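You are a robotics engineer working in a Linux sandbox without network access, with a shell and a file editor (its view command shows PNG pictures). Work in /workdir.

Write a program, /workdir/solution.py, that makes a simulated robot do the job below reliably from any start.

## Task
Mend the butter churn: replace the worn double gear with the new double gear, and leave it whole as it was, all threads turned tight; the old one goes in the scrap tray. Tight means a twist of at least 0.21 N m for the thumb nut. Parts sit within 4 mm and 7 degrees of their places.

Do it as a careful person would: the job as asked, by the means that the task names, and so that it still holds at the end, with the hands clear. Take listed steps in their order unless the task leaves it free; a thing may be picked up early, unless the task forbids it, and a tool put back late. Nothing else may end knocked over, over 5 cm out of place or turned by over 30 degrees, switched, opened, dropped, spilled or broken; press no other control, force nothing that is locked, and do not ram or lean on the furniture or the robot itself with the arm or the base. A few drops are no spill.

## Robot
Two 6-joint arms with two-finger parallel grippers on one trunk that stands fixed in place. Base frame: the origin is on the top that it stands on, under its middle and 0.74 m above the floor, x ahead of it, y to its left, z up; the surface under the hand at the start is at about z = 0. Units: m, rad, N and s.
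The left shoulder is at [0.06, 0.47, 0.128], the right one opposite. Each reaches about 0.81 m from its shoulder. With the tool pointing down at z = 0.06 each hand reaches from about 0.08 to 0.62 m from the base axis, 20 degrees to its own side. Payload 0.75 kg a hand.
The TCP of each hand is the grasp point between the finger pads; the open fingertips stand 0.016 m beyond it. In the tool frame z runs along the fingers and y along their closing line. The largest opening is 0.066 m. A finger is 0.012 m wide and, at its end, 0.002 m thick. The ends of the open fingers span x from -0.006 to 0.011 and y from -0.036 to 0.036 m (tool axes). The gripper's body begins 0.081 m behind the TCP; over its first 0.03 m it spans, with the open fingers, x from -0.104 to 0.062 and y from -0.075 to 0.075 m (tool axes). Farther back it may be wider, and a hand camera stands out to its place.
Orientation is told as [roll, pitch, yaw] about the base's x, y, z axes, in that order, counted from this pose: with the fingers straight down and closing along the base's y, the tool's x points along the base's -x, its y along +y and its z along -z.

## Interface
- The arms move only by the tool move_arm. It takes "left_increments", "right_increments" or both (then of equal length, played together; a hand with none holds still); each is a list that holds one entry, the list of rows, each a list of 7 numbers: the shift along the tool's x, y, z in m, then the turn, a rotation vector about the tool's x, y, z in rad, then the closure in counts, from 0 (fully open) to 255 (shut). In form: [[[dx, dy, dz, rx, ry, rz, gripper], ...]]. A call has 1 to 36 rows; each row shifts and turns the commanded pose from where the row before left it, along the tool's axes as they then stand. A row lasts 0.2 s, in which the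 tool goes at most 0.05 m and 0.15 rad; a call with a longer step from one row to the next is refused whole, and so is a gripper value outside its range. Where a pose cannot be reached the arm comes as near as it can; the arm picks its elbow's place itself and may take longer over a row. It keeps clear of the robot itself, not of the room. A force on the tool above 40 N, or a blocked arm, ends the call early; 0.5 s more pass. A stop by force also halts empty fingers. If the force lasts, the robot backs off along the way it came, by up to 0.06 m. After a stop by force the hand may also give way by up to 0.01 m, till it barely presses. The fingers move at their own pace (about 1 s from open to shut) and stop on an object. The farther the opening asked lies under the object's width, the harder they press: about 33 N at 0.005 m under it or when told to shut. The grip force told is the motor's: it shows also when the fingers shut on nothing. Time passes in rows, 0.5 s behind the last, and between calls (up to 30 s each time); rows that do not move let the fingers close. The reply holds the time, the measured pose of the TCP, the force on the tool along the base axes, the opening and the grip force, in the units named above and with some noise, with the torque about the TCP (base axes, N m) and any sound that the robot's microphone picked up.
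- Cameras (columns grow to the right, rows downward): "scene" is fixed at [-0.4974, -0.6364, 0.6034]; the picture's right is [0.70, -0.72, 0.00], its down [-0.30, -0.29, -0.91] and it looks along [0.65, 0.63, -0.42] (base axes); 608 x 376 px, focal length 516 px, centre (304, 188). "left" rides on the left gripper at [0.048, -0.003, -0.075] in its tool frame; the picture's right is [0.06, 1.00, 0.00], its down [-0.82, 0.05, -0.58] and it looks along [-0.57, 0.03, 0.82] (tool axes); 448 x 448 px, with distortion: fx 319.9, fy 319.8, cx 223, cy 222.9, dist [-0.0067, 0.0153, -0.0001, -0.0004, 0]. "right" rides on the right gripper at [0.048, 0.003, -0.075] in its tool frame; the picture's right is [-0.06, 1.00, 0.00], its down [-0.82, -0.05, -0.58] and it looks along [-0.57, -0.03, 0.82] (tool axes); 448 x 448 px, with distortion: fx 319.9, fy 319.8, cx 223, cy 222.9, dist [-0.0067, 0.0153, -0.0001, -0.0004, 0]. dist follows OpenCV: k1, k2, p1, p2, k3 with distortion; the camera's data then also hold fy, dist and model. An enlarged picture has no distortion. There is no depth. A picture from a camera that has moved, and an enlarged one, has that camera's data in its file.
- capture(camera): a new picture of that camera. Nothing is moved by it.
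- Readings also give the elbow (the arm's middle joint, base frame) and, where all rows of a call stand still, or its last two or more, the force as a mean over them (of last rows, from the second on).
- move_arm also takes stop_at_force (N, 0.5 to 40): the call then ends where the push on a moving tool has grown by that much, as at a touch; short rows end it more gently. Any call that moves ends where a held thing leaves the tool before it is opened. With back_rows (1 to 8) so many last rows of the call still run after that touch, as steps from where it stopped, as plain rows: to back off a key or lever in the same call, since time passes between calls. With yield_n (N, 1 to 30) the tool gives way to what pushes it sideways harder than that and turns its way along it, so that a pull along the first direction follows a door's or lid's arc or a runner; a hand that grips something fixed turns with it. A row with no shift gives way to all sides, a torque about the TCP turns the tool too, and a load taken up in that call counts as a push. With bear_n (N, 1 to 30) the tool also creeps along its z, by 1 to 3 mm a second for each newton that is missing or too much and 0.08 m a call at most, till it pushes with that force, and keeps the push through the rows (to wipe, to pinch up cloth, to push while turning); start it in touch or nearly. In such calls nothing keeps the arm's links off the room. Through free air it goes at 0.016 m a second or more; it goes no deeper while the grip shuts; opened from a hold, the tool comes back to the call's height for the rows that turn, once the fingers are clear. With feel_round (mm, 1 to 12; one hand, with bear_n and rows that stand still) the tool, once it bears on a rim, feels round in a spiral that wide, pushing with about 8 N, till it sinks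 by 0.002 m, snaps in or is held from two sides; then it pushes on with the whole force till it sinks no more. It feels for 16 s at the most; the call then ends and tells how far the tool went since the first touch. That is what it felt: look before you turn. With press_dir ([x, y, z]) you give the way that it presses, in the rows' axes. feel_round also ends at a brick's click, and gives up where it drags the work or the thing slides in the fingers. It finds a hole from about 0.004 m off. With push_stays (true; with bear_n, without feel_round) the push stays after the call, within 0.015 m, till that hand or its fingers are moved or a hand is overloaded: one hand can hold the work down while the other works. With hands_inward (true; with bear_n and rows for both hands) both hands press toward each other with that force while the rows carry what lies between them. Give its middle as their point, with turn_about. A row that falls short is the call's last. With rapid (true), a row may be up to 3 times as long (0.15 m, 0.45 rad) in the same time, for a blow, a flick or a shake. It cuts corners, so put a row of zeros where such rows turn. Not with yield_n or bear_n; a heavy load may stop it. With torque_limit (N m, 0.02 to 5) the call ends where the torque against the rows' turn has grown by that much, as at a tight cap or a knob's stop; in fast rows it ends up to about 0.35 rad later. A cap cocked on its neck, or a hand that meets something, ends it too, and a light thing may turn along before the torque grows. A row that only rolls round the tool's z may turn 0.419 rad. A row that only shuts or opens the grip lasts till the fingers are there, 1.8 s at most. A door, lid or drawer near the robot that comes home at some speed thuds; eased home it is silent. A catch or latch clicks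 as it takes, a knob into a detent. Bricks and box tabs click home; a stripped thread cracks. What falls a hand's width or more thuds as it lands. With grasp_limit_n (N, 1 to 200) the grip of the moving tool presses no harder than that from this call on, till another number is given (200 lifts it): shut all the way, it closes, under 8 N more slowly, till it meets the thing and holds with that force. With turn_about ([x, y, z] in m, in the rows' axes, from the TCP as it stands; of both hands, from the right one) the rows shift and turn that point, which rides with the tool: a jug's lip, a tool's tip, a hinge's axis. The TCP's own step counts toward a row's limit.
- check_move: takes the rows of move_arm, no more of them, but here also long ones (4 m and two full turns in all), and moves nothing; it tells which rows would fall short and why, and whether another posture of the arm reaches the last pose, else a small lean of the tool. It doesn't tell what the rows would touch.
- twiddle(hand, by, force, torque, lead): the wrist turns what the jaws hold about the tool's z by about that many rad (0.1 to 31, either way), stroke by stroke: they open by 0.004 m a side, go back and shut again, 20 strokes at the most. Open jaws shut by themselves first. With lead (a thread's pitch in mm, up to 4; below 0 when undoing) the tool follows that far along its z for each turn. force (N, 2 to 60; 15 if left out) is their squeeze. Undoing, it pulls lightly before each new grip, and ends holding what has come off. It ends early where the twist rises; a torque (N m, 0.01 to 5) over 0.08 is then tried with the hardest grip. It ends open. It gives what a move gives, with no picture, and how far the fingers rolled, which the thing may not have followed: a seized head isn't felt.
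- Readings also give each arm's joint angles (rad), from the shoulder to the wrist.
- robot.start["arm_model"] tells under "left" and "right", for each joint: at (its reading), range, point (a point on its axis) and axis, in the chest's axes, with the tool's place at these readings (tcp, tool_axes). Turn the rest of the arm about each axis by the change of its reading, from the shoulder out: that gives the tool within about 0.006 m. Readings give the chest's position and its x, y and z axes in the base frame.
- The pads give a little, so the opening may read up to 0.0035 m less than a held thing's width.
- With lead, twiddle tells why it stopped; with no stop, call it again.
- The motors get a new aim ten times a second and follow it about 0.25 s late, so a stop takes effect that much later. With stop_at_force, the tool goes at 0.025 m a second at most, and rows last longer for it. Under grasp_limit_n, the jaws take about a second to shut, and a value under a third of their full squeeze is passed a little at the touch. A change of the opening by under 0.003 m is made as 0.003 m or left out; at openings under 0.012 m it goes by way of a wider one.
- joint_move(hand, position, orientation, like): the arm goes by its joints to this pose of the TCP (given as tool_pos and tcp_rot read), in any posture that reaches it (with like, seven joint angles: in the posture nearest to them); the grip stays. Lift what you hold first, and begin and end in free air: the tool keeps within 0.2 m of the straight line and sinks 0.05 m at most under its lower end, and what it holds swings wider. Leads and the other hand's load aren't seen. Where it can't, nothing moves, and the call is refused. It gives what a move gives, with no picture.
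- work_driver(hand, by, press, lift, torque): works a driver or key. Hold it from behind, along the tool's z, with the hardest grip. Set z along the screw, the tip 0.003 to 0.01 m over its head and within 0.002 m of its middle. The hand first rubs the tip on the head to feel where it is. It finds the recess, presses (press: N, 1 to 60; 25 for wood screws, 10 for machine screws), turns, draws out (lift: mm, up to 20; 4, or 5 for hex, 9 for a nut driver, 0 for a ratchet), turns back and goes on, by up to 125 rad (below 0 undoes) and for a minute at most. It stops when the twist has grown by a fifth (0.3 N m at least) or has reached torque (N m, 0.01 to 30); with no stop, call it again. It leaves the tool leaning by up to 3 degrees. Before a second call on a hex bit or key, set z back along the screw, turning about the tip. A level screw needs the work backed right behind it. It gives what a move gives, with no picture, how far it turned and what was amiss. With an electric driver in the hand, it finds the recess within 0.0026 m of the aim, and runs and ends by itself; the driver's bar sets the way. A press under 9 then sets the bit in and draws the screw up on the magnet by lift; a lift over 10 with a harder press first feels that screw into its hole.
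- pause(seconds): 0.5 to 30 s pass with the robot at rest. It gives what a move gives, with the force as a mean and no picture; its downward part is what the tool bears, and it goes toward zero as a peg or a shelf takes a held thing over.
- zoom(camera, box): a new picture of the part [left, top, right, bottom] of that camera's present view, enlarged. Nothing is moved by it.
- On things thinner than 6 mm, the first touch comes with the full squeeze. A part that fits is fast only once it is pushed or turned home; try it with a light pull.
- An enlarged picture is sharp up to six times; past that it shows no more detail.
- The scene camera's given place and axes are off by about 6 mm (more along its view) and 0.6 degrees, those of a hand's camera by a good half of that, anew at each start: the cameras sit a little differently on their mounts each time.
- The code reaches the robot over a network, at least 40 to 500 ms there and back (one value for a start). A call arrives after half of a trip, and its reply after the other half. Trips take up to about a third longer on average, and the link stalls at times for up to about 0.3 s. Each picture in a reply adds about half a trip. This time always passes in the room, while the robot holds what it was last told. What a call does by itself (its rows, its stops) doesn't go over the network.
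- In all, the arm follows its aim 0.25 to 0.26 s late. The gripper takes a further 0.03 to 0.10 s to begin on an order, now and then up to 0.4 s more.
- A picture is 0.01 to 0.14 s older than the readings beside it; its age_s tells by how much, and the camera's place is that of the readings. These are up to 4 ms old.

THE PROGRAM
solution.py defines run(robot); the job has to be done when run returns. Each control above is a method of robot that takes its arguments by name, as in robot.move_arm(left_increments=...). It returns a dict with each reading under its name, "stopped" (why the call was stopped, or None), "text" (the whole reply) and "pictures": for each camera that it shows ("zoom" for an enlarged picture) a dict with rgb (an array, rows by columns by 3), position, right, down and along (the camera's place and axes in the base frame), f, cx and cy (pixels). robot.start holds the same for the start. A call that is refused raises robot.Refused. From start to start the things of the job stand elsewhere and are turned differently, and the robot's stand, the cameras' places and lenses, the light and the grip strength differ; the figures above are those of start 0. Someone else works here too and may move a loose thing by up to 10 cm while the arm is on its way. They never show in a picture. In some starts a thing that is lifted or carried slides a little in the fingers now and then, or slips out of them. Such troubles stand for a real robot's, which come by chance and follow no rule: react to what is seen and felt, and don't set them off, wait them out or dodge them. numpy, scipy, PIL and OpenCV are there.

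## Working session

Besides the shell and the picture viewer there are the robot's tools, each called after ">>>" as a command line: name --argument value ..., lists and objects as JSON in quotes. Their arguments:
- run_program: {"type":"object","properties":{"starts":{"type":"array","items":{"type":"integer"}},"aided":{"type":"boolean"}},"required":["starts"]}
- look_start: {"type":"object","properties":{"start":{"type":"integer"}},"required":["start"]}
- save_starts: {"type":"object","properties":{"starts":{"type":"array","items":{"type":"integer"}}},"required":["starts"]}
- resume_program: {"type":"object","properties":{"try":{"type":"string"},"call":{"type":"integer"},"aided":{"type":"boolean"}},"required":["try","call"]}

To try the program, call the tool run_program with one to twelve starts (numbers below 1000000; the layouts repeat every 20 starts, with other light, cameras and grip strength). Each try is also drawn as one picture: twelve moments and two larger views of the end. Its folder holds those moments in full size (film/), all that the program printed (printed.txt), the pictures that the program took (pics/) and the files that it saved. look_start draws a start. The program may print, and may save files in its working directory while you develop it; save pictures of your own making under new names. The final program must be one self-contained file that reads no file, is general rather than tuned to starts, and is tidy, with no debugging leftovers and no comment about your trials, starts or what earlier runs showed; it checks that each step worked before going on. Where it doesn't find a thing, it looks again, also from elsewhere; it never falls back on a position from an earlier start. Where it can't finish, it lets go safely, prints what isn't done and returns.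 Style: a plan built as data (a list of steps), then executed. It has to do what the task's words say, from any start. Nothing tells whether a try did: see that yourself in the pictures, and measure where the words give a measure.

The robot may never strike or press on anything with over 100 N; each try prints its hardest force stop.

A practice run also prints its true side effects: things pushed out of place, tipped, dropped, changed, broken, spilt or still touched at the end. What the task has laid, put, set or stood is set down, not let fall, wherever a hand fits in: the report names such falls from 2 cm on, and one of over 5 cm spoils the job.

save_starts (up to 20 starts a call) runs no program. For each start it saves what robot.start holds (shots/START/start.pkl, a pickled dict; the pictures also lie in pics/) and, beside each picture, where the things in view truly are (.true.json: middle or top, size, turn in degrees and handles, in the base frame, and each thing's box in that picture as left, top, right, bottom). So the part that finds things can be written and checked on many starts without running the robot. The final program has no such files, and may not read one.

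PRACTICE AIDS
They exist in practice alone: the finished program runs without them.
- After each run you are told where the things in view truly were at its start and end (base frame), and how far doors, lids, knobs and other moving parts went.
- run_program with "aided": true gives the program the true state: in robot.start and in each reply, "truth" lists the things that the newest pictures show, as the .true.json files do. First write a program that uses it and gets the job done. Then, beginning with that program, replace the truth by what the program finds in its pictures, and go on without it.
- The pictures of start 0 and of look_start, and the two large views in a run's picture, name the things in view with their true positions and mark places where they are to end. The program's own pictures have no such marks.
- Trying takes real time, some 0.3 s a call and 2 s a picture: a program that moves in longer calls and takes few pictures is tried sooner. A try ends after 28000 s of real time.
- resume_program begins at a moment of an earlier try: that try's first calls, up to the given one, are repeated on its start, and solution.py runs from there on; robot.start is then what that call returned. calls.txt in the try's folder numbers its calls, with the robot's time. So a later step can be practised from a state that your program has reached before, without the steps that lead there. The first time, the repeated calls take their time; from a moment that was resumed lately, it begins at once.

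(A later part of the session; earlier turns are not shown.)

```bash
cd /workdir && cat src/a_geometry.py src/b_things.py
```

```text
from dataclasses import dataclass

import cv2
import numpy as np
from scipy import ndimage
from scipy.spatial import ConvexHull
from scipy.spatial.transform import Rotation

MM = 1e-3
DEG = np.pi / 180
UP = np.array([0., 0., 1.])
FINGERS_DOWN = np.diag([-1., 1., -1.])


class Failed(Exception):
    """A step did not work and cannot be put right where it went wrong."""


# ---------------------------------------------------------------- poses (4 x 4 matrices)

def pose(p=(0, 0, 0), R=None):
    T = np.eye(4)
    T[:3, 3] = p
    if R is not None:
        T[:3, :3] = R
    return T


def spin(v):
    return cv2.Rodrigues(np.array(v, float))[0]


def rotvec(R):
    return Rotation.from_matrix(R).as_rotvec()


def yawed(angle):
    return pose(R=spin(angle * UP))


def raised(T, height):
    return pose(height * UP) @ T


def inv(T):
    return pose(-T[:3, :3].T @ T[:3, 3], T[:3, :3].T)


def apply(T, P):
    return np.asarray(P) @ T[:3, :3].T + T[:3, 3]


def yaw_of(T):
    return np.arctan2(T[1, 0] - T[0, 1], T[0, 0] + T[1, 1])


def tilt_of(T):
    return np.arccos(np.clip(T[2, 2], -1, 1))


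def levelled(T, z=0.):
    return pose([T[0, 3], T[1, 3], z]) @ yawed(yaw_of(T))


def wrapped(angle, period=2 * np.pi):
    return (angle + period / 2) % period - period / 2


def gap(A, B, point=(0, 0, 0)):
    """The shift of a point and the turn that lead from pose B to pose A."""
    return np.r_[apply(A, point) - apply(B, point), rotvec(A[:3, :3] @ B[:3, :3].T)]


def nudged(T, d, pivot):
    return pose(pivot + d[:3], spin(d[3:])) @ pose(-pivot) @ T


def length(v):
    return np.linalg.norm(v, axis=-1)


def unit(v):
    return v / (length(v)[..., None] + 1e-12)


# ---------------------------------------------------------------- shapes (given in mm)

class Solid:
    """A convex body. One that is not drawn only hides what lies behind it."""

    def __init__(self, corners, drawn=True):
        self.corners = np.asarray(corners, float) * MM
        hull = ConvexHull(self.corners)
        self.planes = np.unique(hull.equations.round(7), axis=0)
        self.middle = (self.corners.max(0) + self.corners.min(0)) / 2
        self.radius = length(self.corners - self.middle).max()
        normals = hull.equations[:, :3]
        self.edges = [(*self.corners[np.delete(hull.simplices[i], k)], normals[i], normals[j])
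                      for i, near in enumerate(hull.neighbors) for k, j in enumerate(near)
                      if drawn and j > i and normals[i] @ normals[j] < 0.9999]

    def holds(self, P):
        return (P @ self.planes[:, :3].T + self.planes[:, 3]).max(1) < 0

    def blocks(self, eye, rays):
        """Which of the sight lines from eye to eye + rays run through the solid."""
        rate = rays @ self.planes[:, :3].T
        rate[np.abs(rate) < 1e-12] = 1e-12
        t = -(self.planes[:, :3] @ eye + self.planes[:, 3]) / rate
        return np.where(rate > 0, t, 1).min(1, initial=1) > np.where(rate < 0, t, 0).max(1, initial=0)


def turned(rings, x=0, y=0, sides=32, drawn=True):
    a = np.arange(sides) * 2 * np.pi / sides
    return Solid(np.vstack([np.c_[x + r * np.cos(a), y + r * np.sin(a), np.full(sides, z)] for r, z in rings]), drawn)


def disc(r, z0, z1, x=0, y=0, **how):
    return turned([(r, z0), (r, z1)], x, y, **how)


def prism(outline, z0, z1, drawn=True):
    return Solid([(x, y, z) for x, y in outline for z in (z0, z1)], drawn)


def block(x0, x1, y0, y1, z0, z1, drawn=True):
    return prism([(x0, y0), (x1, y0), (x1, y1), (x0, y1)], z0, z1, drawn)


def toothed(count, flank, z0, z1, phase=0.):
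    """A gear wheel; flank lists (radius, half width) of a tooth from its root to its tip."""
    tooth = np.array([(r, side * half) for r, half in [(flank[0][0] - 1, flank[0][1]), *flank] for side in (-1, 1)])
    teeth = [prism(tooth @ spin((phase + 2 * np.pi * k / count) * UP)[:2, :2].T, z0, z1) for k in range(count)]
    return [disc(flank[0][0], z0, z1), *teeth]


class Shape:
    """A union of solids, with sample points along the edges that a camera may see of it.

    Rims (radius, z, x, y) are circles on faces that look up, such as the mouths of holes.
    """

    def __init__(self, solids, rims=(), keep=None, outline_only=False):
        self.solids = solids
        self.middles = np.array([s.middle for s in solids])
        self.radii = np.array([s.radius for s in solids])
        self.corners = np.vstack([s.corners for s in solids])
        self.middle = (self.corners.max(0) + self.corners.min(0)) / 2
        self.top = self.corners[:, 2].max()
        rows = np.vstack([self._exposed_edges(), *(self._rim(*rim) for rim in rims)])
        if keep:
            rows = rows[keep(rows[:, :3] / MM)]
        self.points, self.tangents, self.normals, self.other_normals = np.split(rows[:, :12], 4, axis=1)
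        self.lengths = rows[:, 12]
        self.sharp = ((self.normals * self.other_normals).sum(1) < 0.8) & (not outline_only)

    def _exposed_edges(self):
        rows = []
        for k, solid in enumerate(self.solids):
            for a, b, n1, n2 in solid.edges:
                n = max(1, round(length(b - a) / (0.5 * MM)))
                points = a + (b - a) * ((np.arange(n) + .5) / n)[:, None]
                rows.append(np.c_[points, np.tile(np.r_[unit(b - a), n1, n2, length(b - a) / n, k], (n, 1))])
        rows = np.vstack(rows)

        def in_another(P):
            inside = np.zeros(len(P), bool)
            for k, solid in enumerate(self.solids):
                near = (length(P - solid.middle) < solid.radius) & (rows[:, 13] != k)
                inside[near] |= solid.holds(P[near])
            return inside

        P, e = rows[:, :3], 0.1 * MM
        covered, flush = True, False
        for n, m in ((rows[:, 6:9], rows[:, 9:12]), (rows[:, 9:12], rows[:, 6:9])):
            inward = unit(n * (n * m).sum(1)[:, None] - m)
            covered &= in_another(P + e * (inward + n))
            flush |= in_another(P - e * (inward + n)) & ~in_another(P - e * (inward - n))
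        return rows[~(covered | flush), :13]

    @staticmethod
    def _rim(r, z, x=0, y=0):
        a = np.linspace(0, 2 * np.pi, int(12 * r) + 6, endpoint=False)
        c, s, o = np.cos(a), np.sin(a), np.zeros(len(a))
        return np.c_[(x + r * c) * MM, (y + r * s) * MM, o + z * MM, -s, c, o, o, o, o + 1, o, o, o, o + r * MM * a[1]]

    def hides(self, eye, P):
        rays = P - eye
        far = length(rays)
        offsets = self.middles - eye
        along = np.clip(unit(rays) @ offsets.T, 0, far[:, None])
        near = (offsets ** 2).sum(1) - 2 * along * (unit(rays) @ offsets.T) + along ** 2 < self.radii ** 2
        hidden = np.zeros(len(P), bool)
        for k in np.flatnonzero(near.any(0)):
            test = near[:, k] & ~hidden
            hidden[test] = self.solids[k].blocks(eye, rays[test])
        return hidden


# ---------------------------------------------------------------- the things of the job

def finger(side):
    """One finger in the tool's frame, with the gripper shut."""
    levels = [(16, -2.45, 7.65, -.1, 1.5), (-7.5, -10.6, 12.35, 2.36, 11.7), (-44.5, -24.9, 18.4, 6.4, 30.5)]
    rings = [[(x, side * y, z) for x in (x0, x1) for y in (y0, y1)] for z, x0, x1, y0, y1 in levels]
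    solids = [Solid(rings[0] + rings[1]), Solid(rings[1] + rings[2]),
              block(-30, 24, side * 6.6, side * 45, -66, -41, drawn=False)]
    return Shape(solids, keep=lambda P: (np.abs(P[:, 2] + 7.5) > .01) & (P[:, 2] > -38), outline_only=True)


FINGERS = {side: finger(side) for side in (-1, 1)}
FINGER_TIP = 16 * MM      # beyond the tool's centre point
FINGER_MIDDLE = 2.5 * MM  # beside the axis that the tool rolls about

POST, PIN = 72, -32.5     # the posts stand on the churn's x axis, the double gear's pin on its y axis

FRAME = Shape([
    block(-96, 96, -67, 67, 0, 22), disc(50, 22, 134, drawn=False),
    disc(56, 134.5, 142), block(-POST, POST, -12.85, 12.85, 134.5, 142),
    *(solid for x in (-POST, POST) for solid in (
        disc(7.2, 22, 134.5, x), disc(12.7, 134.5, 142, x), disc(4, 142, 191, x, drawn=False))),
    disc(13.5, 142, 154, drawn=False), disc(3, 154, 162, drawn=False), disc(2.5, 142, 162, y=PIN, drawn=False)])

BRIDGE = Shape([
    disc(17.9, 28.3, 36), block(-POST, POST, -12.85, 12.85, 28.3, 36),
    *(solid for x in (-POST, POST) for solid in (disc(12.7, 28.3, 36, x), disc(10.15, 0, 28.3, x)))])

NUT = Shape([disc(10, 0, 5), disc(14.72, 5, 15)], rims=[(5.3, 15)])
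COLLAR = Shape([disc(14.9, 0, 9.3)])
CAP = Shape([turned([(10.7, 0), (10.7, 13.4), (9.08, 15.2)])])
CRANK = Shape([
    block(-11.38, 11.38, -11.38, 11.38, 0, 16), block(-6, 6, -20, 47.8, 5.5, 10),
    turned([(10.6, .3), (12.55, 2.3), (12.55, 14.1), (10.6, 16.3)], y=-28),
    turned([(6, 10), (9.1, 15), (9.1, 37), (6, 42.3)], y=40)])
CRANK_GEAR = Shape([disc(23, 0, 10), disc(8, 10, 33), disc(6, 33, 49), disc(4, 49, 57)])
DOUBLE_GEAR = Shape([*toothed(20, [(17.5, 1.6), (20, 1.3), (21.5, .7)], 0, 10), disc(7, 10, 12),
                     *toothed(10, [(7.5, 1.4), (10, 1.3), (11.6, .6)], 12, 22)])
```

```bash
cd /workdir && cat src/c_vision.py src/d_arms.py
```

```text
# ---------------------------------------------------------------- pictures

class View:
    """A picture with its camera, whose pose T has x to the right, y down and z along the view."""

    def __init__(self, picture):
        self.rgb = picture['rgb']
        self.size = np.array(self.rgb.shape[1::-1])
        axes = np.array([picture['right'], picture['down'], picture['along']], float).T
        self.T = pose(picture['position'], Rotation.from_matrix(axes).as_matrix())
        self.focal = np.array([picture['f'], picture.get('fy', picture['f'])], float)
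        self.centre = np.array([picture['cx'], picture['cy']], float) - .5
        self.lens = np.array(picture.get('dist', np.zeros(5)), float)
        self.tone = np.sqrt(cv2.GaussianBlur(self.rgb.astype(np.float32), (0, 0), 0.7) + 8)

    @property
    def eye(self):
        return self.T[:3, 3]

    def project(self, P):
        """Pixels of world points; those behind the camera land far outside the picture."""
        local = apply(inv(self.T), np.atleast_2d(P))
        xy = local[:, :2] / np.maximum(local[:, 2:], 1e-3)
        xy[local[:, 2] < 0.02] = 9
        r2 = np.minimum((xy ** 2).sum(1, keepdims=True), 1.5)
        k1, k2, p1, p2, k3 = self.lens
        bent = xy * (1 + r2 * (k1 + r2 * (k2 + r2 * k3)) + 2 * xy @ [[p2], [p1]]) + r2 * [p2, p1]
        return bent * self.focal + self.centre

    def shows(self, pixels, margin=0):
        return ((pixels >= margin) & (pixels <= self.size - 1 - margin)).all(1)

    def at_height(self, pixels, z):
        """Where the sight lines through these pixels come down to height z."""
        K = np.array([[self.focal[0], 0, self.centre[0]], [0, self.focal[1], self.centre[1]], [0, 0, 1]])
        xy = cv2.undistortPoints(np.asarray(pixels, float).reshape(-1, 1, 2), K, self.lens).reshape(-1, 2)
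        rays = np.c_[xy, np.ones(len(xy))] @ self.T[:3, :3].T
        return self.eye + rays * ((z - self.eye[2]) / np.minimum(rays[:, 2], -1e-3))[:, None]

    def edges(self, items, others=(), spacing=3.):
        """Points and tangents of the edges that show of items, which are pairs of shape and pose."""
        points, tangents, lifted = [], [], []
        for shape, T in items:
            sight = apply(inv(T), self.eye) - shape.points
            front = (sight * shape.normals).sum(1) > 0
            i = np.flatnonzero((front != ((sight * shape.other_normals).sum(1) > 0)) | (shape.sharp & front))
            P, D = apply(T, shape.points[i]), shape.tangents[i] @ T[:3, :3].T
            pixels = self.project(P)
            span = length(self.project(P + D * shape.lengths[i, None]) - pixels) * self.shows(pixels, 4)
            pick = np.diff(np.floor(np.r_[0, np.cumsum(span)] / spacing)) > 0
            i = i[pick]
            outward = unit(shape.normals[i] + shape.other_normals[i])
            points.append(P[pick])
            tangents.append(D[pick])
            lifted.append(apply(T, shape.points[i] + 0.3 * MM * unit(sight[i]) + 0.1 * MM * outward))
        points, tangents, lifted = np.vstack(points), np.vstack(tangents), np.vstack(lifted)
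        clear = np.ones(len(points), bool)
        for shape, T in [*items, *others]:
            clear[clear] = ~shape.hides(apply(inv(T), self.eye), apply(inv(T), lifted[clear]))
        return points[clear], tangents[clear]

    def steps_across(self, pixels, normals, reach):
        """Where the picture changes most along short lines across the edges, and how sharply."""
        offsets = np.arange(-reach - 1, reach + 1.01, .5)
        tones = 0
        for k in (-1, 0, 1):
            line = (pixels + k * normals[:, ::-1] * [1, -1])[:, None] + offsets[:, None] * normals[:, None]
            tones = tones + cv2.remap(self.tone, line.astype(np.float32), None, cv2.INTER_CUBIC,
                                      borderMode=cv2.BORDER_REPLICATE)
        slope = contrast((tones[:, 2:] - tones[:, :-2]) / 3)
        before, here, after = slope[:, :-2], slope[:, 1:-1], slope[:, 2:]
        peak = np.where((here > before) & (here >= after) & (here > .12), here, 0)
        place = offsets[2:-2] + np.clip(.25 * (before - after) / np.minimum(before - 2 * here + after, -1e-9), -.5, .5)
        best = np.argsort(-peak, axis=1)[:, :6]
        return np.take_along_axis(place, best, 1), np.take_along_axis(sureness(peak), best, 1)


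def contrast(change):
    grey = change.mean(-1, keepdims=True)
    return np.sqrt(grey[..., 0] ** 2 + 4 * ((change - grey) ** 2).mean(-1))


def sureness(slope):
    return slope ** 2 / (slope ** 2 + .35 ** 2)


@dataclass
class Match:
    """A fitted pose, the share and number of edge points that agree, and the weight of the evidence."""
    T: np.ndarray
    score: float = 0.
    count: int = 0
    weight: np.ndarray = None


def match(view, items, guess, others=(), slack=(5 * MM, 2 * DEG), blurs=(4, 2, 1, .7), pivot=None, start=None):
    """Fits a rigid group (shapes with their poses within it) to the edges in a picture.

    slack says how far the pose may lie from the guess: a shift and a turn, or all six figures.
    """
    T = guess if start is None else start
    pivot = items[0][0].middle if pivot is None else pivot
    prior = np.diag(np.repeat(np.asarray(slack, float), 6 // len(slack)) ** -2.)
    for blur in blurs:
        centre = apply(T, pivot)
        P, D = view.edges([(shape, T @ place) for shape, place in items], others, 3. if blur < 3 else 5.)
        if len(P) < 12:
            return Match(T)
        pixels = view.project(P)
        normals = unit(view.project(P + 1e-4 * D) - pixels)[:, ::-1] * [-1, 1]
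        shift = np.stack([((view.project(P + 1e-5 * e) - pixels) * normals).sum(1) * 1e5 for e in np.eye(3)], 1)
        J = np.c_[shift, np.cross(P - centre, shift)]
        place, strength = view.steps_across(pixels, normals, int(3 * blur + 2))
        gone, d = gap(T, guess, pivot), np.zeros(6)
        for _ in range(10):
            miss = place - (J @ d)[:, None]
            w = strength * np.exp(-.5 * (miss / blur) ** 2)
            w /= (w.sum(1, keepdims=True) + .15) * 4 * blur ** 2
            weight = (J.T * w.sum(1)) @ J
            d += np.linalg.solve(weight + prior, J.T @ (w * miss).sum(1) - prior @ (gone + d))
        T = nudged(T, d, centre)
    agree = ((strength > .15) & (np.abs(miss) < 1)).any(1)
    return Match(T, agree.mean(), int(agree.sum()), weight)


# ---------------------------------------------------------------- arms

FRICTION = np.array([2, 6, 6, 3, 3, 2.5]) * 1e-3   # how far each joint trails its command, rad
MAX_OPENING = 66 * MM


class Chain:
    """The kinematics of one arm, from the model that the robot gives."""

    def __init__(self, start, side):
        model = start['arm_model'][side]
        chest = pose(start['chest position'], np.array(start['chest axes']).T)
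        self.joints = [k for k, axis in enumerate(model['axis']) if np.any(axis)]
        self.rest = np.array(model['at'])[self.joints]
        self.low, self.high = np.array(model['range'])[self.joints].T
        self.points = apply(chest, np.array(model['point'])[self.joints])
        self.axes = unit(np.array(model['axis'])[self.joints] @ chest[:3, :3].T)
        self.tool = chest @ pose(model['tcp'], Rotation.from_matrix(np.array(model['tool_axes']).T).as_matrix())

    def links(self, q):
        """The pose of the tool, and a point and the axis of each joint."""
        T, points, axes = np.eye(4), [], []
        for point, axis, angle in zip(self.points, self.axes, q - self.rest):
            points.append(apply(T, point))
            axes.append(T[:3, :3] @ axis)
            R = spin(axis * angle)
            T = T @ pose(point - R @ point, R)
        return T @ self.tool, np.array(points), np.array(axes)

    def forward(self, q):
        return self.links(q)[0]

    def solve(self, goal, q):
        """The joint angles near q that reach goal, or None."""
        q = np.array(q, float)
        for _ in range(30):
            T, points, axes = self.links(q)
            miss = gap(goal, T)
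            if np.abs(miss).max() < 2e-5:
                return q
            J = np.c_[np.cross(axes, T[:3, 3] - points), axes].T
            step = np.linalg.solve(J.T @ J + 1e-5 * np.eye(6), J.T @ miss)
            q += step * min(1, .5 / np.abs(step).max())
        return None


class Hand:
    """One arm with its gripper and camera.

    q are the joint angles as the motors tell them, aim is where they are commanded to. bias holds what
    the pictures show to be wrong with the readings: six joint offsets, then a shift and turn of the hand.
    """

    def __init__(self, robot, side):
        self.robot, self.side = robot, side
        self.chain = Chain(robot.start, side)
        self.shoulder = self.chain.points[1]
        self.bias = np.zeros(12)
        self.q = self.chain.rest
        self.note(robot.start)
        self.aim = self.q.copy()
        self.sag = np.zeros(6)
        self.closure = 0
        self.stated_mount = inv(self.chain.forward(self.q)) @ View(robot.start['pictures'][side]).T
        self.mount = self.stated_mount

    # -- where it is

    def note(self, reply):
        self.reply = reply
        R = Rotation.from_euler('xyz', self.reading('tcp_rot')).as_matrix() @ FINGERS_DOWN
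        told = self.reading('joint angles')[self.chain.joints]
        q = self.chain.solve(pose(self.reading('tool_pos'), R), told)
        self.q = told if q is None else q
        self.opening = float(self.reading('gripper_width'))

    def reading(self, name):
        return np.array(self.reply[f'{self.side}_{name}'])

    @property
    def T(self):
        return self.chain.forward(self.q + self.bias[:6])

    def palm(self, q):
        """The pose of fingers and camera, which ride together, at the joint readings q."""
        return self.chain.forward(q + self.bias[:6]) @ pose(self.bias[6:9], spin(self.bias[9:]))

    def fingers(self, q, opening):
        return [(shape, self.palm(q) @ pose([0, side * opening / 2, 0])) for side, shape in FINGERS.items()]

    def look(self, box=None):
        """A new picture, or an enlarged part of it, that knows the state of the hand it was taken with."""
        if box is None:
            view = View(self.robot.capture(camera=self.side)['pictures'][self.side])
        else:
            view = View(self.robot.zoom(camera=self.side, box=box)['pictures']['zoom'])
        q = self.chain.solve(view.T @ inv(self.stated_mount), self.q)
        self.q = self.q if q is None else q
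        view.hand, view.q, view.opening = self, self.q, self.opening
        return self.place(view)

    def place(self, view):
        view.T = self.palm(view.q) @ self.mount
        view.fingers = self.fingers(view.q, view.opening)
        return view

    # -- where it can go

    def posture(self, goal, margin=0.02):
        """The joint readings that put the tool at goal, elbow up, or None where it is out of reach."""
        chain = self.chain
        there, here = goal[:2, 3] - self.shoulder[:2], chain.tool[:2, 3] - self.shoulder[:2]
        swing = wrapped(np.arctan2(there[1], there[0]) - np.arctan2(here[1], here[0]))
        q = chain.rest.copy()
        q[0] += swing * np.sign(chain.axes[0, 2])
        q[5] += rotvec(goal[:3, :3] @ chain.forward(q)[:3, :3].T)[2] * np.sign(chain.axes[5, 2])
        q = chain.solve(goal, q)
        if q is None:
            return None
        q = wrapped(q - self.bias[:6])
        return q if np.all((q > chain.low + margin) & (q < chain.high - margin)) else None

    def line(self, goal, q=None):
        """Postures along the straight line from q, or from the present posture, to goal."""
        q = (self.q if q is None else q) + self.bias[:6]
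        T = self.chain.forward(q)
        d = gap(goal, T)
        n = 1 + int(max(length(d[:3]) / 0.02, length(d[3:]) / 0.3))
        path = []
        for k in range(1, n + 1):
            q = self.chain.solve(nudged(T, d * k / n, T[:3, 3]), q)
            if q is None:
                raise Failed(f'the {self.side} hand does not reach')
            path.append(q - self.bias[:6])
        return path

    # -- moving

    def send(self, rows, **how):
        """Plays rows and tells whether all of them ran."""
        for k in range(0, len(rows), 36):
            self.note(self.robot.move_arm(**{f'{self.side}_increments': [rows[k:k + 36]]}, **how))
            if self.reply['stopped'] or 'out of reach' in self.reply['text']:
                self.aim = self.q + self.sag
                return False
        return True

    def follow(self, path, step=0.035, touching=False, **how):
        """Goes through postures, leading each joint by its friction. Tells whether the move ran to its end."""
        rows, q = [], self.q
        lead = self.aim - self.q - self.sag
        command = self.chain.forward(self.aim)
        for goal in path:
            d = gap(self.chain.forward(goal), self.chain.forward(q))
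            n = 1 + int(max(length(d[:3]) / step, length(d[3:]) / .125, np.abs(goal - q)[[0, 5]].max() / .2))
            for between in np.linspace(q, goal, n + 1)[1:]:
                lead = np.clip(lead + 6 * (goal - q) / n, -FRICTION, FRICTION)
                following = self.chain.forward(between + self.sag + lead)
                rows += self.rows(inv(command) @ following)
                command = following
            q = goal
        self.aim = q + self.sag + lead
        done = self.send(rows, **how)
        if done and not touching:
            self.sag = np.clip(self.sag, self.aim - self.q - FRICTION, self.aim - self.q + FRICTION)
        return done

    def rows(self, move):
        turn = rotvec(move[:3, :3])
        n = 1 + int(max(length(move[:3, 3]) / .049, length(turn) / .148))
        return [[*map(float, move[:3, 3] @ spin(turn * k / n) / n), *map(float, turn / n), self.closure]
                for k in range(n)]

    def go(self, goal, **how):
        return self.follow(self.line(goal), **how)

    def settle(self, goal, tolerance=0.6 * MM, tries=3, **how):
        """Goes straight to goal, then corrects until the tool is within tolerance of it sideways."""
        for _ in range(tries):
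            if not self.go(goal, **how):
                return False
            miss = gap(self.T, goal)
            if length(miss[:2]) < tolerance and abs(miss[2]) < 2.5 * tolerance and length(miss[3:]) < DEG:
                break
        return True

    def set_opening(self, opening):
        self.closure = int(np.clip(round(255 * (1 - opening / MAX_OPENING)), 0, 255))

    def grip(self, opening, **how):
        self.set_opening(opening)
        self.send([[0, 0, 0, 0, 0, 0, self.closure]], **how)

    def roll(self, angle, rise=0., rate=.41):
        """Rows that turn the tool about its own axis, clockwise from above where the angle is positive."""
        n = 1 + int(abs(angle) / rate)
        self.aim[5] += angle * np.sign(self.chain.axes[5] @ self.chain.tool[:3, 2])
        if rise:
            self.aim = self.chain.solve(self.chain.forward(self.aim) @ pose(-rise * UP), self.aim)
        return [[0, 0, -rise / n, 0, 0, angle / n, self.closure]] * n


class Calibration:
    """Works out the bias of both hands from sightings of things that stand level on the table."""

    SPREAD = np.tile(np.r_[np.array([1.5, 1.5, 1.5, 3, 3, 1.5]) * DEG, [.7 * MM] * 3, [.25 * DEG] * 3], 2)
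    NOISE = np.diag(np.r_[[.4 * MM] * 3, [.2 * DEG] * 3] ** 2)

    def __init__(self, hands):
        self.hands = hands
        self.groups = {}

    def add(self, key, view, found, pivot):
        """Sightings under one key are of a thing that has not moved between them."""
        spread = np.linalg.inv(found.weight + np.diag([1.] * 6)) + self.NOISE
        self.groups.setdefault(key, []).append(dict(
            hand=view.hand, q=view.q, seen=inv(view.hand.palm(view.q)) @ found.T, pivot=pivot,
            weight=np.linalg.inv(spread), trust=1.))
        for _ in range(2):
            self.refine()

    def refine(self):
        bias = np.concatenate([hand.bias for hand in self.hands])
        H, g, terms = np.diag(self.SPREAD ** -2), bias / self.SPREAD ** 2, []
        for group in self.groups.values():
            level = levelled(group[-1]['hand'].palm(group[-1]['q']) @ group[-1]['seen'])
            rows = [self.linearised(sighting, level) for sighting in group]
            N = sum(s['trust'] * A.T @ s['weight'] @ A for s, (A, _) in zip(group, rows))
            n = sum(s['trust'] * A.T @ s['weight'] @ miss for s, (A, miss) in zip(group, rows))
            own = np.linalg.inv(N[24:, 24:] + np.eye(3))
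            H += N[:24, :24] - N[:24, 24:] @ own @ N[24:, :24]
            g += n[:24] - N[:24, 24:] @ own @ n[24:]
            terms.append((group, rows, own, N[24:, :24], n[24:]))
        change = -np.linalg.solve(H, g)
        for group, rows, own, coupling, n in terms:
            full = np.r_[change, -own @ (n + coupling @ change)]
            for sighting, (A, miss) in zip(group, rows):
                left = miss + A @ full
                sighting['trust'] = 1 / (1 + left @ sighting['weight'] @ left / 12)
        for hand, part in zip(self.hands, np.split(change, 2)):
            hand.bias = hand.bias + part

    def linearised(self, sighting, level):
        """How far a sighting is off the level pose, and how that changes with the biases and with that pose."""
        hand = sighting['hand']
        tool, points, axes = hand.chain.links(sighting['q'] + hand.bias[:6])
        T = hand.palm(sighting['q']) @ sighting['seen']
        centre, frame = apply(T, sighting['pivot']), tool[:3, :3].T
        A = np.zeros((6, 27))
        first = 12 * self.hands.index(hand)
        A[:, first:first + 12] = np.vstack([np.c_[np.cross(axes, centre - points), axes], np.c_[frame, 0 * frame],
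                                            np.c_[np.cross(frame, centre - tool[:3, 3]), frame]]).T
        A[[0, 1, 5], [24, 25, 26]] = -1
        return A, gap(T, level, sighting['pivot'])
```

```bash
cd /workdir && cat dev/dev.py dev/e8.py dev/mont.py
```

```text
# ================================================================ DEV
import pickle, time, os
from PIL import Image
np.set_printoptions(precision=2, suppress=True, linewidth=170)
LOG = []
def dump(): pickle.dump(LOG, open('log.pkl', 'wb'))
def notes(r): return [l for l in r['text'].split('\n') if not l.startswith(('left_', 'right_', 'chest', 'clock', 'truth')) and 'joints allow' not in l]
def truth(r, name): return [x for x in r['truth'] if x['name'] == name]
def mmdeg(d): return np.r_[d[:3] * 1e3, np.degrees(d[3:])]
def draw(view, items, others=(), scale=1):
    im = cv2.resize(view.rgb, None, fx=scale, fy=scale, interpolation=cv2.INTER_CUBIC)
    for k, it in enumerate(items):
        P, _ = view.edges([it], [x for j, x in enumerate(items) if j != k] + list(others), 3.0)
        for u, v in (view.project(P) + .5) * scale - .5:
            cv2.circle(im, (int(round(u * 16)), int(round(v * 16))), 8, [(0, 255, 0), (0, 255, 255), (255, 0, 255), (0, 0, 255), (255, 255, 0)][k % 5], -1, cv2.LINE_AA, 4)
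    return im
def show(h, tag):
    r = h.reply
    print(tag, h.side[0], 't', r['clock'], 'p', h.T[:3, 3] * 1e3, 'F', h.reading('contact_force'), 'M', h.reading('moment'), 'w %.1f' % (h.opening * 1e3), 'gf', h.reading('grip_force'), 'lead', (h.chain.forward(h.aim - h.sag) - h.chain.forward(h.q))[:3, 3] * 1e3, r['stopped'] or '', notes(r) or '')
def run(robot):
    import sys
    out = open('out.txt', 'w'); sys.stdout = out
    try: run2(robot)
    finally:
        dump(); out.close(); sys.stdout = sys.__stdout__
def run2(robot):
    hands = [Hand(robot, s) for s in ('left', 'right')]; h = hands[1]; cal = Calibration(hands)
    v = h.look(); P = h.palm(h.q); items = [(s, inv(P) @ T) for s, T in v.fingers]
    m = max((match(v, items, P, slack=(4 * MM, .45 * DEG), blurs=(6, 4, 2, 1, .7), pivot=[0, 0, .016], start=P @ pose([x, y, 0])) for x in (-.005, 0, .005) for y in (-.003, .003)), key=lambda m: m.score)
    h.mount = inv(m.T) @ v.T; print('fingers', m.score, mmdeg(gap(inv(P) @ m.T, np.eye(4))))
    t = truth(robot.start, 'churn frame')[0]; c = np.array([*t['centre'][:2], 0])
    S = dict(C=pose(c) @ yawed(t['yaw'] * DEG))
    parts = dict(cap=(CAP, (0, 0, 203), 4, 21.5, 12), crank=(CRANK, (0, 0, 187), 3, 22.8, 28), collar=(COLLAR, (0, 0, 178), 2.5, 30, 38), nut0=(NUT, (-72, 0, 178), 6.5, 29.5, 18), nut1=(NUT, (72, 0, 178), 6.5, 29.5, 18),
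                 bridge=(BRIDGE, (0, 0, 142), 26, 36, 56), cgear=(CRANK_GEAR, (0, 0, 154), 18, 16, 20), worn=(DOUBLE_GEAR, (0, PIN, 142), 14, 23, 28))
    seated = {k: pose(np.array(p[1]) * MM) for k, p in parts.items()}
    piv = np.array([0, 0, .16])
    def rec(v, tag, **kw):
        LOG.append(dict(tag=tag, rgb=v.rgb, T=v.T, focal=v.focal, centre=v.centre, lens=v.lens, fingers=[T for _, T in v.fingers], tool=h.T, C=S['C'], seated=dict(seated), **kw))
    def see(tag, blurs=(4, 2, 1, .7), slack=(4 * MM, 2 * DEG), extra=()):
        v = h.look()
        rigid = [(FRAME, np.eye(4))] + [(parts[k][0], seated[k]) for k in seated if k in ('bridge',)]
        occ = [(parts[k][0], S['C'] @ T) for k, T in seated.items() if k != 'bridge'] + v.fingers + list(extra)
        m = match(v, rigid, S['C'], occ, slack, blurs, piv); ch = gap(m.T, S['C'], piv)
        rel = inv(v.T) @ m.T
        if m.score > .5: cal.add('churn', v, m, piv)
        h.place(v); S['C'] = v.T @ rel; rec(v, tag)
        print('  see', tag, 'sc %.2f n %d' % (m.score, m.count), 'change', mmdeg(ch), 'level', mmdeg(gap(S['C'], levelled(S['C']), piv))[2:5])
        return v
    az = np.arctan2(c[1] + .47, c[0] - .06)
    def viewpose(point, d_az, pitch, dist):
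        R = spin((az + d_az * DEG) * UP) @ spin([0, -pitch * DEG, 0]) @ FINGERS_DOWN
        ray = unit(R @ h.mount[:3, :3] @ np.array([0, -.25, 1]))
        return pose(point - dist * ray - R @ h.mount[:3, 3], R)
    def zoom(tag, point, size, **kw):
        v = h.look(); u = v.project(point)[0]; r = min(220, max(38, size / 2 * 320 / length(point - v.eye)))
        u = np.clip(u, r, 448 - r)
        rec(v, tag, **kw); rec(h.look([int(u[0] - r), int(u[1] - r), int(u[0] - r) + int(2 * r), int(u[1] - r) + int(2 * r)]), tag + 'z', **kw)
    for k, a in enumerate([(0, 0, .24), (70, 0, .21), (-70, 10, .22), (0, 25, .24)]):
        h.follow([h.posture(viewpose(c + [0, 0, .16], *a))]); see('v%d' % k, (12, 8, 6, 4, 2, 1, .7), (20 * MM, 5 * DEG))
    print('bias', np.degrees(h.bias[:6]), mmdeg(h.bias[6:]))
    def travel(G):
        T = h.T; top = .31
        a = h.line(raised(T, max(0, top - T[2, 3]))); q = h.posture(raised(G, max(0, top - G[2, 3])))
        h.follow(a + [q] + h.line(G, q))
    def grasp(k, yaw): return pose([0, 0, parts[k][2] * MM + FINGER_TIP], spin(yaw * UP) @ FINGERS_DOWN) @ pose([-FINGER_MIDDLE * (.4 if 'nut' in k else 1), 0, 0])
    spots = dict(cap=(.16, -.33), crank=(.24, -.33), collar=(.2, -.27), nut0=(.02, -.31), nut1=(.07, -.31), bridge=(0.03, -.23), cgear=(.12, -.28), worn=(.02, -.15))
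    for k, yaw in (('cap', 180), ('crank', 90), ('collar', 180), ('nut0', 180), ('nut1', 180), ('bridge', 180), ('cgear', 180), ('worn', 90)):
        shape, seat, tip, width, lift = parts[k]; g = grasp(k, yaw * DEG)
        print('==', k)
        h.set_opening((width + 14) * MM)
        travel(raised(S['C'] @ seated[k] @ g, shape.top - tip * MM + .03)); see(k + ' above')
        zoom(k + ' seated', apply(S['C'] @ seated[k], shape.middle), .06)
        h.settle(raised(S['C'] @ seated[k] @ g, .012), step=.012); see(k + ' near')
        h.settle(S['C'] @ seated[k] @ g, step=.006); see(k + ' at'); print('   miss', mmdeg(gap(h.T, S['C'] @ seated[k] @ g)))
        if 'nut' in k:
            op = h.closure
            for n in range(7):
                h.send(h.roll(2.9 - h.q[5]))
                d = gap(S['C'] @ seated[k] @ g, h.T)[:3]; h.settle(pose(d) @ h.T, tries=1)
                h.grip(0)
                if n == 0:
                    for j in range(8): h.send(h.roll(-.015)); show(h, '   break')
                h.send(h.roll(-5.7, .0011)); show(h, '   stroke')
                seated[k] = pose([seat[0] * MM, 0, min(.185, seated[k][2, 3] + .00113)])
                if n < 6: h.closure = op; h.grip((width + 14) * MM)
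        else: h.grip(0)
        show(h, 'gripped')
        hold = inv(h.T) @ S['C'] @ seated.pop(k)
        h.go(raised(h.T, lift * MM), step=.006, stop_at_force=15); show(h, 'lifted')
        see(k + ' lifted', extra=[(shape, h.T @ hold)])
        zoom(k + ' held', apply(h.T @ hold, shape.middle), .06, held=h.T @ hold)
        zoom(k + ' seat', apply(S['C'], np.array(seat) * MM + [0, 0, .01]), .05, held=h.T @ hold)
        x, y = spots[k]; a2 = np.arctan2(y + .47, x - .06) * .5 + np.pi / 4 + (np.pi / 2 if k == 'bridge' else 0)
        G = pose([x, y, 0], spin(a2 * UP) @ FINGERS_DOWN); G[2, 3] = -(G[:3, :3] @ hold[:3, 3])[2]
        travel(raised(G, .02)); show(h, 'over spot')
        h.go(raised(G, .008), step=.006); show(h, 'low')
        h.go(raised(G, -.008), step=.002, stop_at_force=4, touching=True); show(h, 'down'); print('   bottom z', (h.T @ hold)[2, 3] * 1e3)
        put = h.T @ hold
        h.grip((width + 14) * MM); h.go(raised(h.T, .02 + shape.top), step=.015)
        zoom(k + ' table', apply(put, shape.middle), .06, put=put)
        print([(x['name'], x['centre'], x['yaw'], x['tilt']) for x in h.reply['truth'] if x['centre'][2] < .05], put[:3, 3] * 1e3, 'calls', robot._n)
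        dump()
    h.grip(.066)
    travel(viewpose(c + [0, 0, .16], 0, 0, .2))
    for k, a in enumerate([(0, 0, .17), (80, 10, .17), (-80, 10, .17), (0, 35, .2)]):
        h.follow([h.posture(viewpose(c + [0, 0, .16], *a))]); see('bare%d' % k); zoom('bare', apply(S['C'], [0, -.015, .15]), .07); zoom('barepost', apply(S['C'], [.072, 0, .17]), .06)
    print('bias', np.degrees(h.bias[:6]), mmdeg(h.bias[6:]))
import sys
from PIL import Image, ImageDraw
def mont(files, out, cols=3, size=None, label=True):
    ims=[Image.open(f).convert('RGB') if isinstance(f,str) else f for f in files]
    if size: ims=[im.resize((size, int(size*im.size[1]/im.size[0])), Image.LANCZOS) for im in ims]
    W=max(i.size[0] for i in ims); H=max(i.size[1] for i in ims)
    rows=(len(ims)+cols-1)//cols
    o=Image.new('RGB',(W*cols,H*rows))
    for k,im in enumerate(ims):
        o.paste(im,((k%cols)*W,(k//cols)*H))
        if label and isinstance(files[k],str): ImageDraw.Draw(o).text(((k%cols)*W+3,(k//cols)*H+3),files[k].split('/')[-1],fill=(0,255,0))
    o.save(out)
if __name__=='__main__':
    cols=int(sys.argv[1]); size=int(sys.argv[2])
    mont(sys.argv[3:], '/workdir/pics/a.png', cols, size or None)
```

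>>> run_program --starts '[2]' --aided true

```text
start 2: the program crashed; ended at 90 s after 75 calls; force stops 8, the hardest at 52 N; side effects: none; picture: runs/011_start2/film.png
truly, at the start (base frame, m): churn frame middle [0.204, -0.103, 0.096], turned -101.0 degrees; churn jar middle [0.204, -0.103, 0.078], turned -101.0 degrees; churn paddle middle [0.204, -0.103, 0.094], turned -101.0 degrees; gear plate middle [0.204, -0.103, 0.148], turned -101.0 degrees; new double gear middle [0.271, 0.092, 0.011], turned -134.0 degrees; crank gear middle [0.204, -0.103, 0.183], turned -101.0 degrees; gear bridge middle [0.204, -0.103, 0.16], turned -101.0 degrees; churn crank middle [0.209, -0.104, 0.208], turned -101.0 degrees; crank cap middle [0.204, -0.103, 0.211], turned -101.0 degrees; thumb nut middle [0.191, -0.174, 0.186], turned -101.0 degrees; worn double gear middle [0.172, -0.097, 0.153], turned -101.0 degrees; leaflet middle [0.428, -0.292, 0.133], turned -89.0 degrees; window gable middle [0.32, 0.575, 0.073], turned 90.0 degrees; door gable middle [0.38, 0.575, 0.073], turned 90.0 degrees; gingerbread wall middle [0.44, 0.575, 0.045], turned 90.0 degrees; biscuit rack middle [0.41, 0.575, 0.011], turned 90.0 degrees
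truly, at the end (base frame, m): churn frame middle [0.217, -0.074, 0.096], turned -114.0 degrees; churn jar middle [0.218, -0.072, 0.078], turned -116.0 degrees; churn paddle middle [0.217, -0.073, 0.095], turned -147.0 degrees; gear plate middle [0.217, -0.074, 0.148], turned -114.0 degrees; crank gear middle [0.217, -0.075, 0.183], turned -119.0 degrees; gear bridge middle [0.217, -0.074, 0.16], turned -114.0 degrees; crank collar middle [0.217, -0.075, 0.183], turned -119.0 degrees; churn crank middle [0.299, -0.244, 0.032], turned -1.0 degrees; crank cap middle [0.046, -0.205, 0.009], turned 174.0 degrees; thumb nut middle [0.247, -0.008, 0.186], turned -114.0 degrees; thumb nut middle [0.188, -0.14, 0.186], turned -114.0 degrees; worn double gear middle [0.187, -0.061, 0.153], turned -99.0 degrees; window gable middle [0.32, 0.575, 0.073], turned 90.0 degrees; door gable middle [0.38, 0.575, 0.073], turned 90.0 degrees; leaflet middle [0.428, -0.292, 0.133], turned -89.0 degrees; gingerbread wall middle [0.44, 0.575, 0.045], turned 90.0 degrees
Traceback (most recent call last):
  File "solution.py", line 645, in run
    try: run2(robot)
         ~~~~^^^^^^^
  File "solution.py", line 693, in run2
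    travel(raised(S['C'] @ seated[k] @ g, shape.top - tip * MM + .03)); see(k + ' above')
    ~~~~~~^^^^^^^^^^^^^^^^^^^^^^^^^^^^^^^^^^^^^^^^^^^^^^^^^^^^^^^^^^^^
  File "solution.py", line 686, in travel
    h.follow(a + [q] + h.line(G, q))
    ~~~~~~~~^^^^^^^^^^^^^^^^^^^^^^^^
  File "solution.py", line 518, in follow
    d = gap(self.chain.forward(goal), self.chain.forward(q))
            ~~~~~~~~~~~~~~~~~~^^^^^^
  File "solution.py", line 395, in forward
    return self.links(q)[0]
           ~~~~~~~~~~^^^
  File "solution.py", line 387, in links
    for point, axis, angle in zip(self.points, self.axes, q - self.rest):
                                                          ~~^~~~~~~~~~~
TypeError: unsupported operand type(s) for -: 'NoneType' and 'float'
```

```bash
cd /workdir && cat runs/011_start2/out.txt | cut -c1-330; ls runs/011_start2
```

```text
fingers 0.9916317991631799 [-1.65  4.89  1.35 -0.29  0.15 -0.43]
  see v0 sc 0.58 n 164 change [  7.65  18.93 -77.31  -8.45  -9.29   1.65] level [-1.74  0.08 -0.07]
  see v1 sc 0.51 n 327 change [27.36  4.36  9.71 -1.41  6.04 -2.68] level [ 1.06 -0.29 -0.02]
  see v2 sc 0.36 n 136 change [ 4.17  3.37 -9.83 -2.38 19.9  -3.01] level [-8.77 -2.15 19.95]
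  see v3 sc 0.40 n 145 change [-10.67  12.13 -25.08   5.9   -2.17  -7.85] level [-33.85   6.11  17.53]
bias [ 0.42 -6.87 -4.41  7.41  4.05  2.08] [-0.96 -0.26 -0.45  0.09 -0.35  0.06]
== cap
  see cap above sc 0.30 n 75 change [ 3.79  7.44 -3.43 -0.09 -0.32 -0.35] level [-37.28   6.13  17.17]
  see cap near sc 0.29 n 81 change [ 2.32  4.21  4.63  0.61 -1.06  0.93] level [-32.66   6.44  16.22]
  see cap at sc 0.25 n 77 change [-0.21  3.5   4.85  2.3   1.16  0.48] level [-27.8    8.55  17.47]
   miss [ -3.12 -10.06  66.99   4.24  -0.85  -1.05]
gripped r t 23.3 p [188.22 -56.28 264.51] F [-0.5 -1.6  3.5] M [0.01 0.06 0.03] w 0.0 gf 25.3 lead [-0.2 -0.3 -5.7]  ['stops so far: 2, the hardest at 52 N']
lifted r t 24.7 p [188.15 -56.48 275.41] F [-1.2 -2.4 -0.8] M [ 0.06 -0.08  0.  ] w 0.0 gf 24.9 lead [-0.31  1.62  0.2 ]  ['stops so far: 2, the hardest at 52 N']
  see cap lifted sc 0.36 n 67 change [ -8.43 -13.01  10.01  -2.83  -0.97   0.74] level [-17.79   5.58  16.55]
over spot r t 31.0 p [ 153.93 -329.17  103.44] F [ 0.8 -0.9  1.8] M [-0.07  0.01  0.02] w 0.0 gf 25.0 lead [1.39 0.46 0.57]  ['stops so far: 2, the hardest at 52 N']
low r t 32.1 p [ 157.35 -330.43   93.49] F [-0.6  0.2  1.3] M [-0.07  0.07 -0.04] w 0.0 gf 25.5 lead [ 0.97 -0.13  0.58]  ['stops so far: 2, the hardest at 52 N']
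down r t 34.3 p [ 158.63 -331.22   77.24] F [ 0.  -0.3  1.1] M [-0.06  0.04 -0.01] w 0.0 gf 24.9 lead [ 1.05 -0.57  0.86]  ['stops so far: 2, the hardest at 52 N']
   bottom z -11.54422342245065
[('new double gear', [0.271, 0.092, 0.011], -134.0, 0)] [ 181.92 -342.45  -11.54] calls 32
== crank
  see crank above sc 0.21 n 94 change [-0.77 -1.61 -2.36 -1.04 -0.41  1.88] level [-20.15   4.03  16.29]
  see crank near sc 0.18 n 83 change [ 0.37  1.34 -8.52 -0.19 -4.88 -0.16] level [-28.67   3.85  11.41]
  see crank at sc 0.24 n 103 change [-3.41  2.15  4.1  -2.36 -6.05 -5.34] level [-24.56   2.26   5.07]
   miss [25.53 -9.89 81.93 10.68  6.09  3.44]
gripped r t 50.4 p [192.49 -62.59 262.72] F [-1.1 -0.7 -0.4] M [-0.05  0.    0.03] w 0.0 gf 23.0 lead [ 0.4 -0.2 -0.1]  ['stops so far: 4, the hardest at 52 N']
lifted r t 52.3 p [192.09 -61.18 291.07] F [-1.5 -2.6 -1.5] M [ 0.07 -0.03 -0.04] w 0.0 gf 22.4 lead [ 0.59  0.21 -0.88]  ['stops so far: 4, the hardest at 52 N']
  see crank lifted sc 0.43 n 188 change [-0.86  0.62 -3.55  2.5  -1.64 -2.92] level [-28.12   4.96   3.25]
over spot r t 58.8 p [ 225.29 -325.67  114.22] F [0.8 0.2 1.3] M [-0.07  0.02  0.04] w 0.0 gf 22.7 lead [1.57 0.   0.22]  ['stops so far: 4, the hardest at 52 N']
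low r t 60.0 p [ 236.26 -329.13  108.58] F [-1.6 -0.5  0.6] M [-0.03  0.05 -0.02] w 0.0 gf 22.6 lead [1.64 0.03 0.44]  ['stops so far: 4, the hardest at 52 N']
down r t 62.0 p [ 240.51 -328.05   95.73] F [ 1.1 -0.1  1.9] M [-0.03  0.06 -0.05] w 0.0 gf 22.5 lead [-1.72 -3.93 -1.74]  ['stops so far: 4, the hardest at 52 N']
   bottom z -8.64232899506924
[('new double gear', [0.271, 0.092, 0.011], -134.0, 0)] [ 250.11 -337.83   -8.64] calls 54
== collar
  see collar above sc 0.14 n 38 change [-4.22  0.95 -0.67  2.65  2.64 -0.7 ] level [-28.79   7.67   5.81]
  see collar near sc 0.28 n 69 change [ 1.46  1.35  1.91 -1.07  2.13 -1.05] level [-26.88   6.74   7.79]
  see collar at sc 0.32 n 79 change [-0.95  3.37 -1.33 -0.43  2.67 -2.09] level [-28.21   6.66  10.21]
   miss [18.01 -0.34 64.51  6.78 -8.14 -0.83]
gripped r t 78.3 p [172.32 -42.77 232.98] F [-2.   0.8  0.2] M [0.04 0.01 0.01] w 20.7 gf 33.2 lead [ 8.8 -3.5 -0.5]  ['stops so far: 6, the hardest at 52 N']
lifted r t 80.1 p [172.3  -43.15 232.74] F [ 0.3 -1.9  5.9] M [-0.38  0.06  0.14] w 20.7 gf 33.2 lead [0. 0. 0.] stopped in row 4 (right hand): the force on the tool changed by as much as was asked; the commanded pose now lies on the row's line, as far along as the tool got ['stops so far: 6, the hardest at 52 N', "stopped in ro
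  see collar lifted sc 0.22 n 51 change [ 0.52  4.06 -4.95 -1.07  1.2  -0.72] level [-33.15   5.74  11.31]
over spot r t 83.5 p [191.2  -69.36 250.42] F [ 2.4  4.9 -4.5] M [-0.29  0.1   0.12] w 20.7 gf 33.0 lead [0. 0. 0.] stopped in row 8 (right hand): the force on the tool passed its limit at 40 N (the readings are from after the stop); the commanded pose is now the measured one ['stops so far: 7, the hardest at 52 N', 'stopped in 
low r t 86.2 p [182.16 -89.19 256.04] F [ 2.2  4.  -3.6] M [-0.03  0.1  -0.04] w 20.5 gf 33.7 lead [0. 0. 0.] stopped in row 11 (right hand): the force on the tool passed its limit at 42 N (the readings are from after the stop); the commanded pose is now the measured one ['stops so far: 8, the hardest at 52 N', 'stopped in row 1
down r t 87.5 p [182.36 -88.76 255.9 ] F [ 1.5  4.5 -4.7] M [-0.1   0.11 -0.01] w 20.5 gf 33.1 lead [0. 0. 0.] stopped in row 3 (right hand): the force on the tool changed by as much as was asked; the commanded pose now lies on the row's line, as far along as the tool got ['stops so far: 8, the hardest at 52 N', "stopped in row 
   bottom z 172.54520535016286
[('new double gear', [0.271, 0.092, 0.011], -134.0, 0)] [170.24 -97.29 172.55] calls 76
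== nut0
calls.txt
film
film.png
log.pkl
out.txt
pics
printed.txt
solution.py
```

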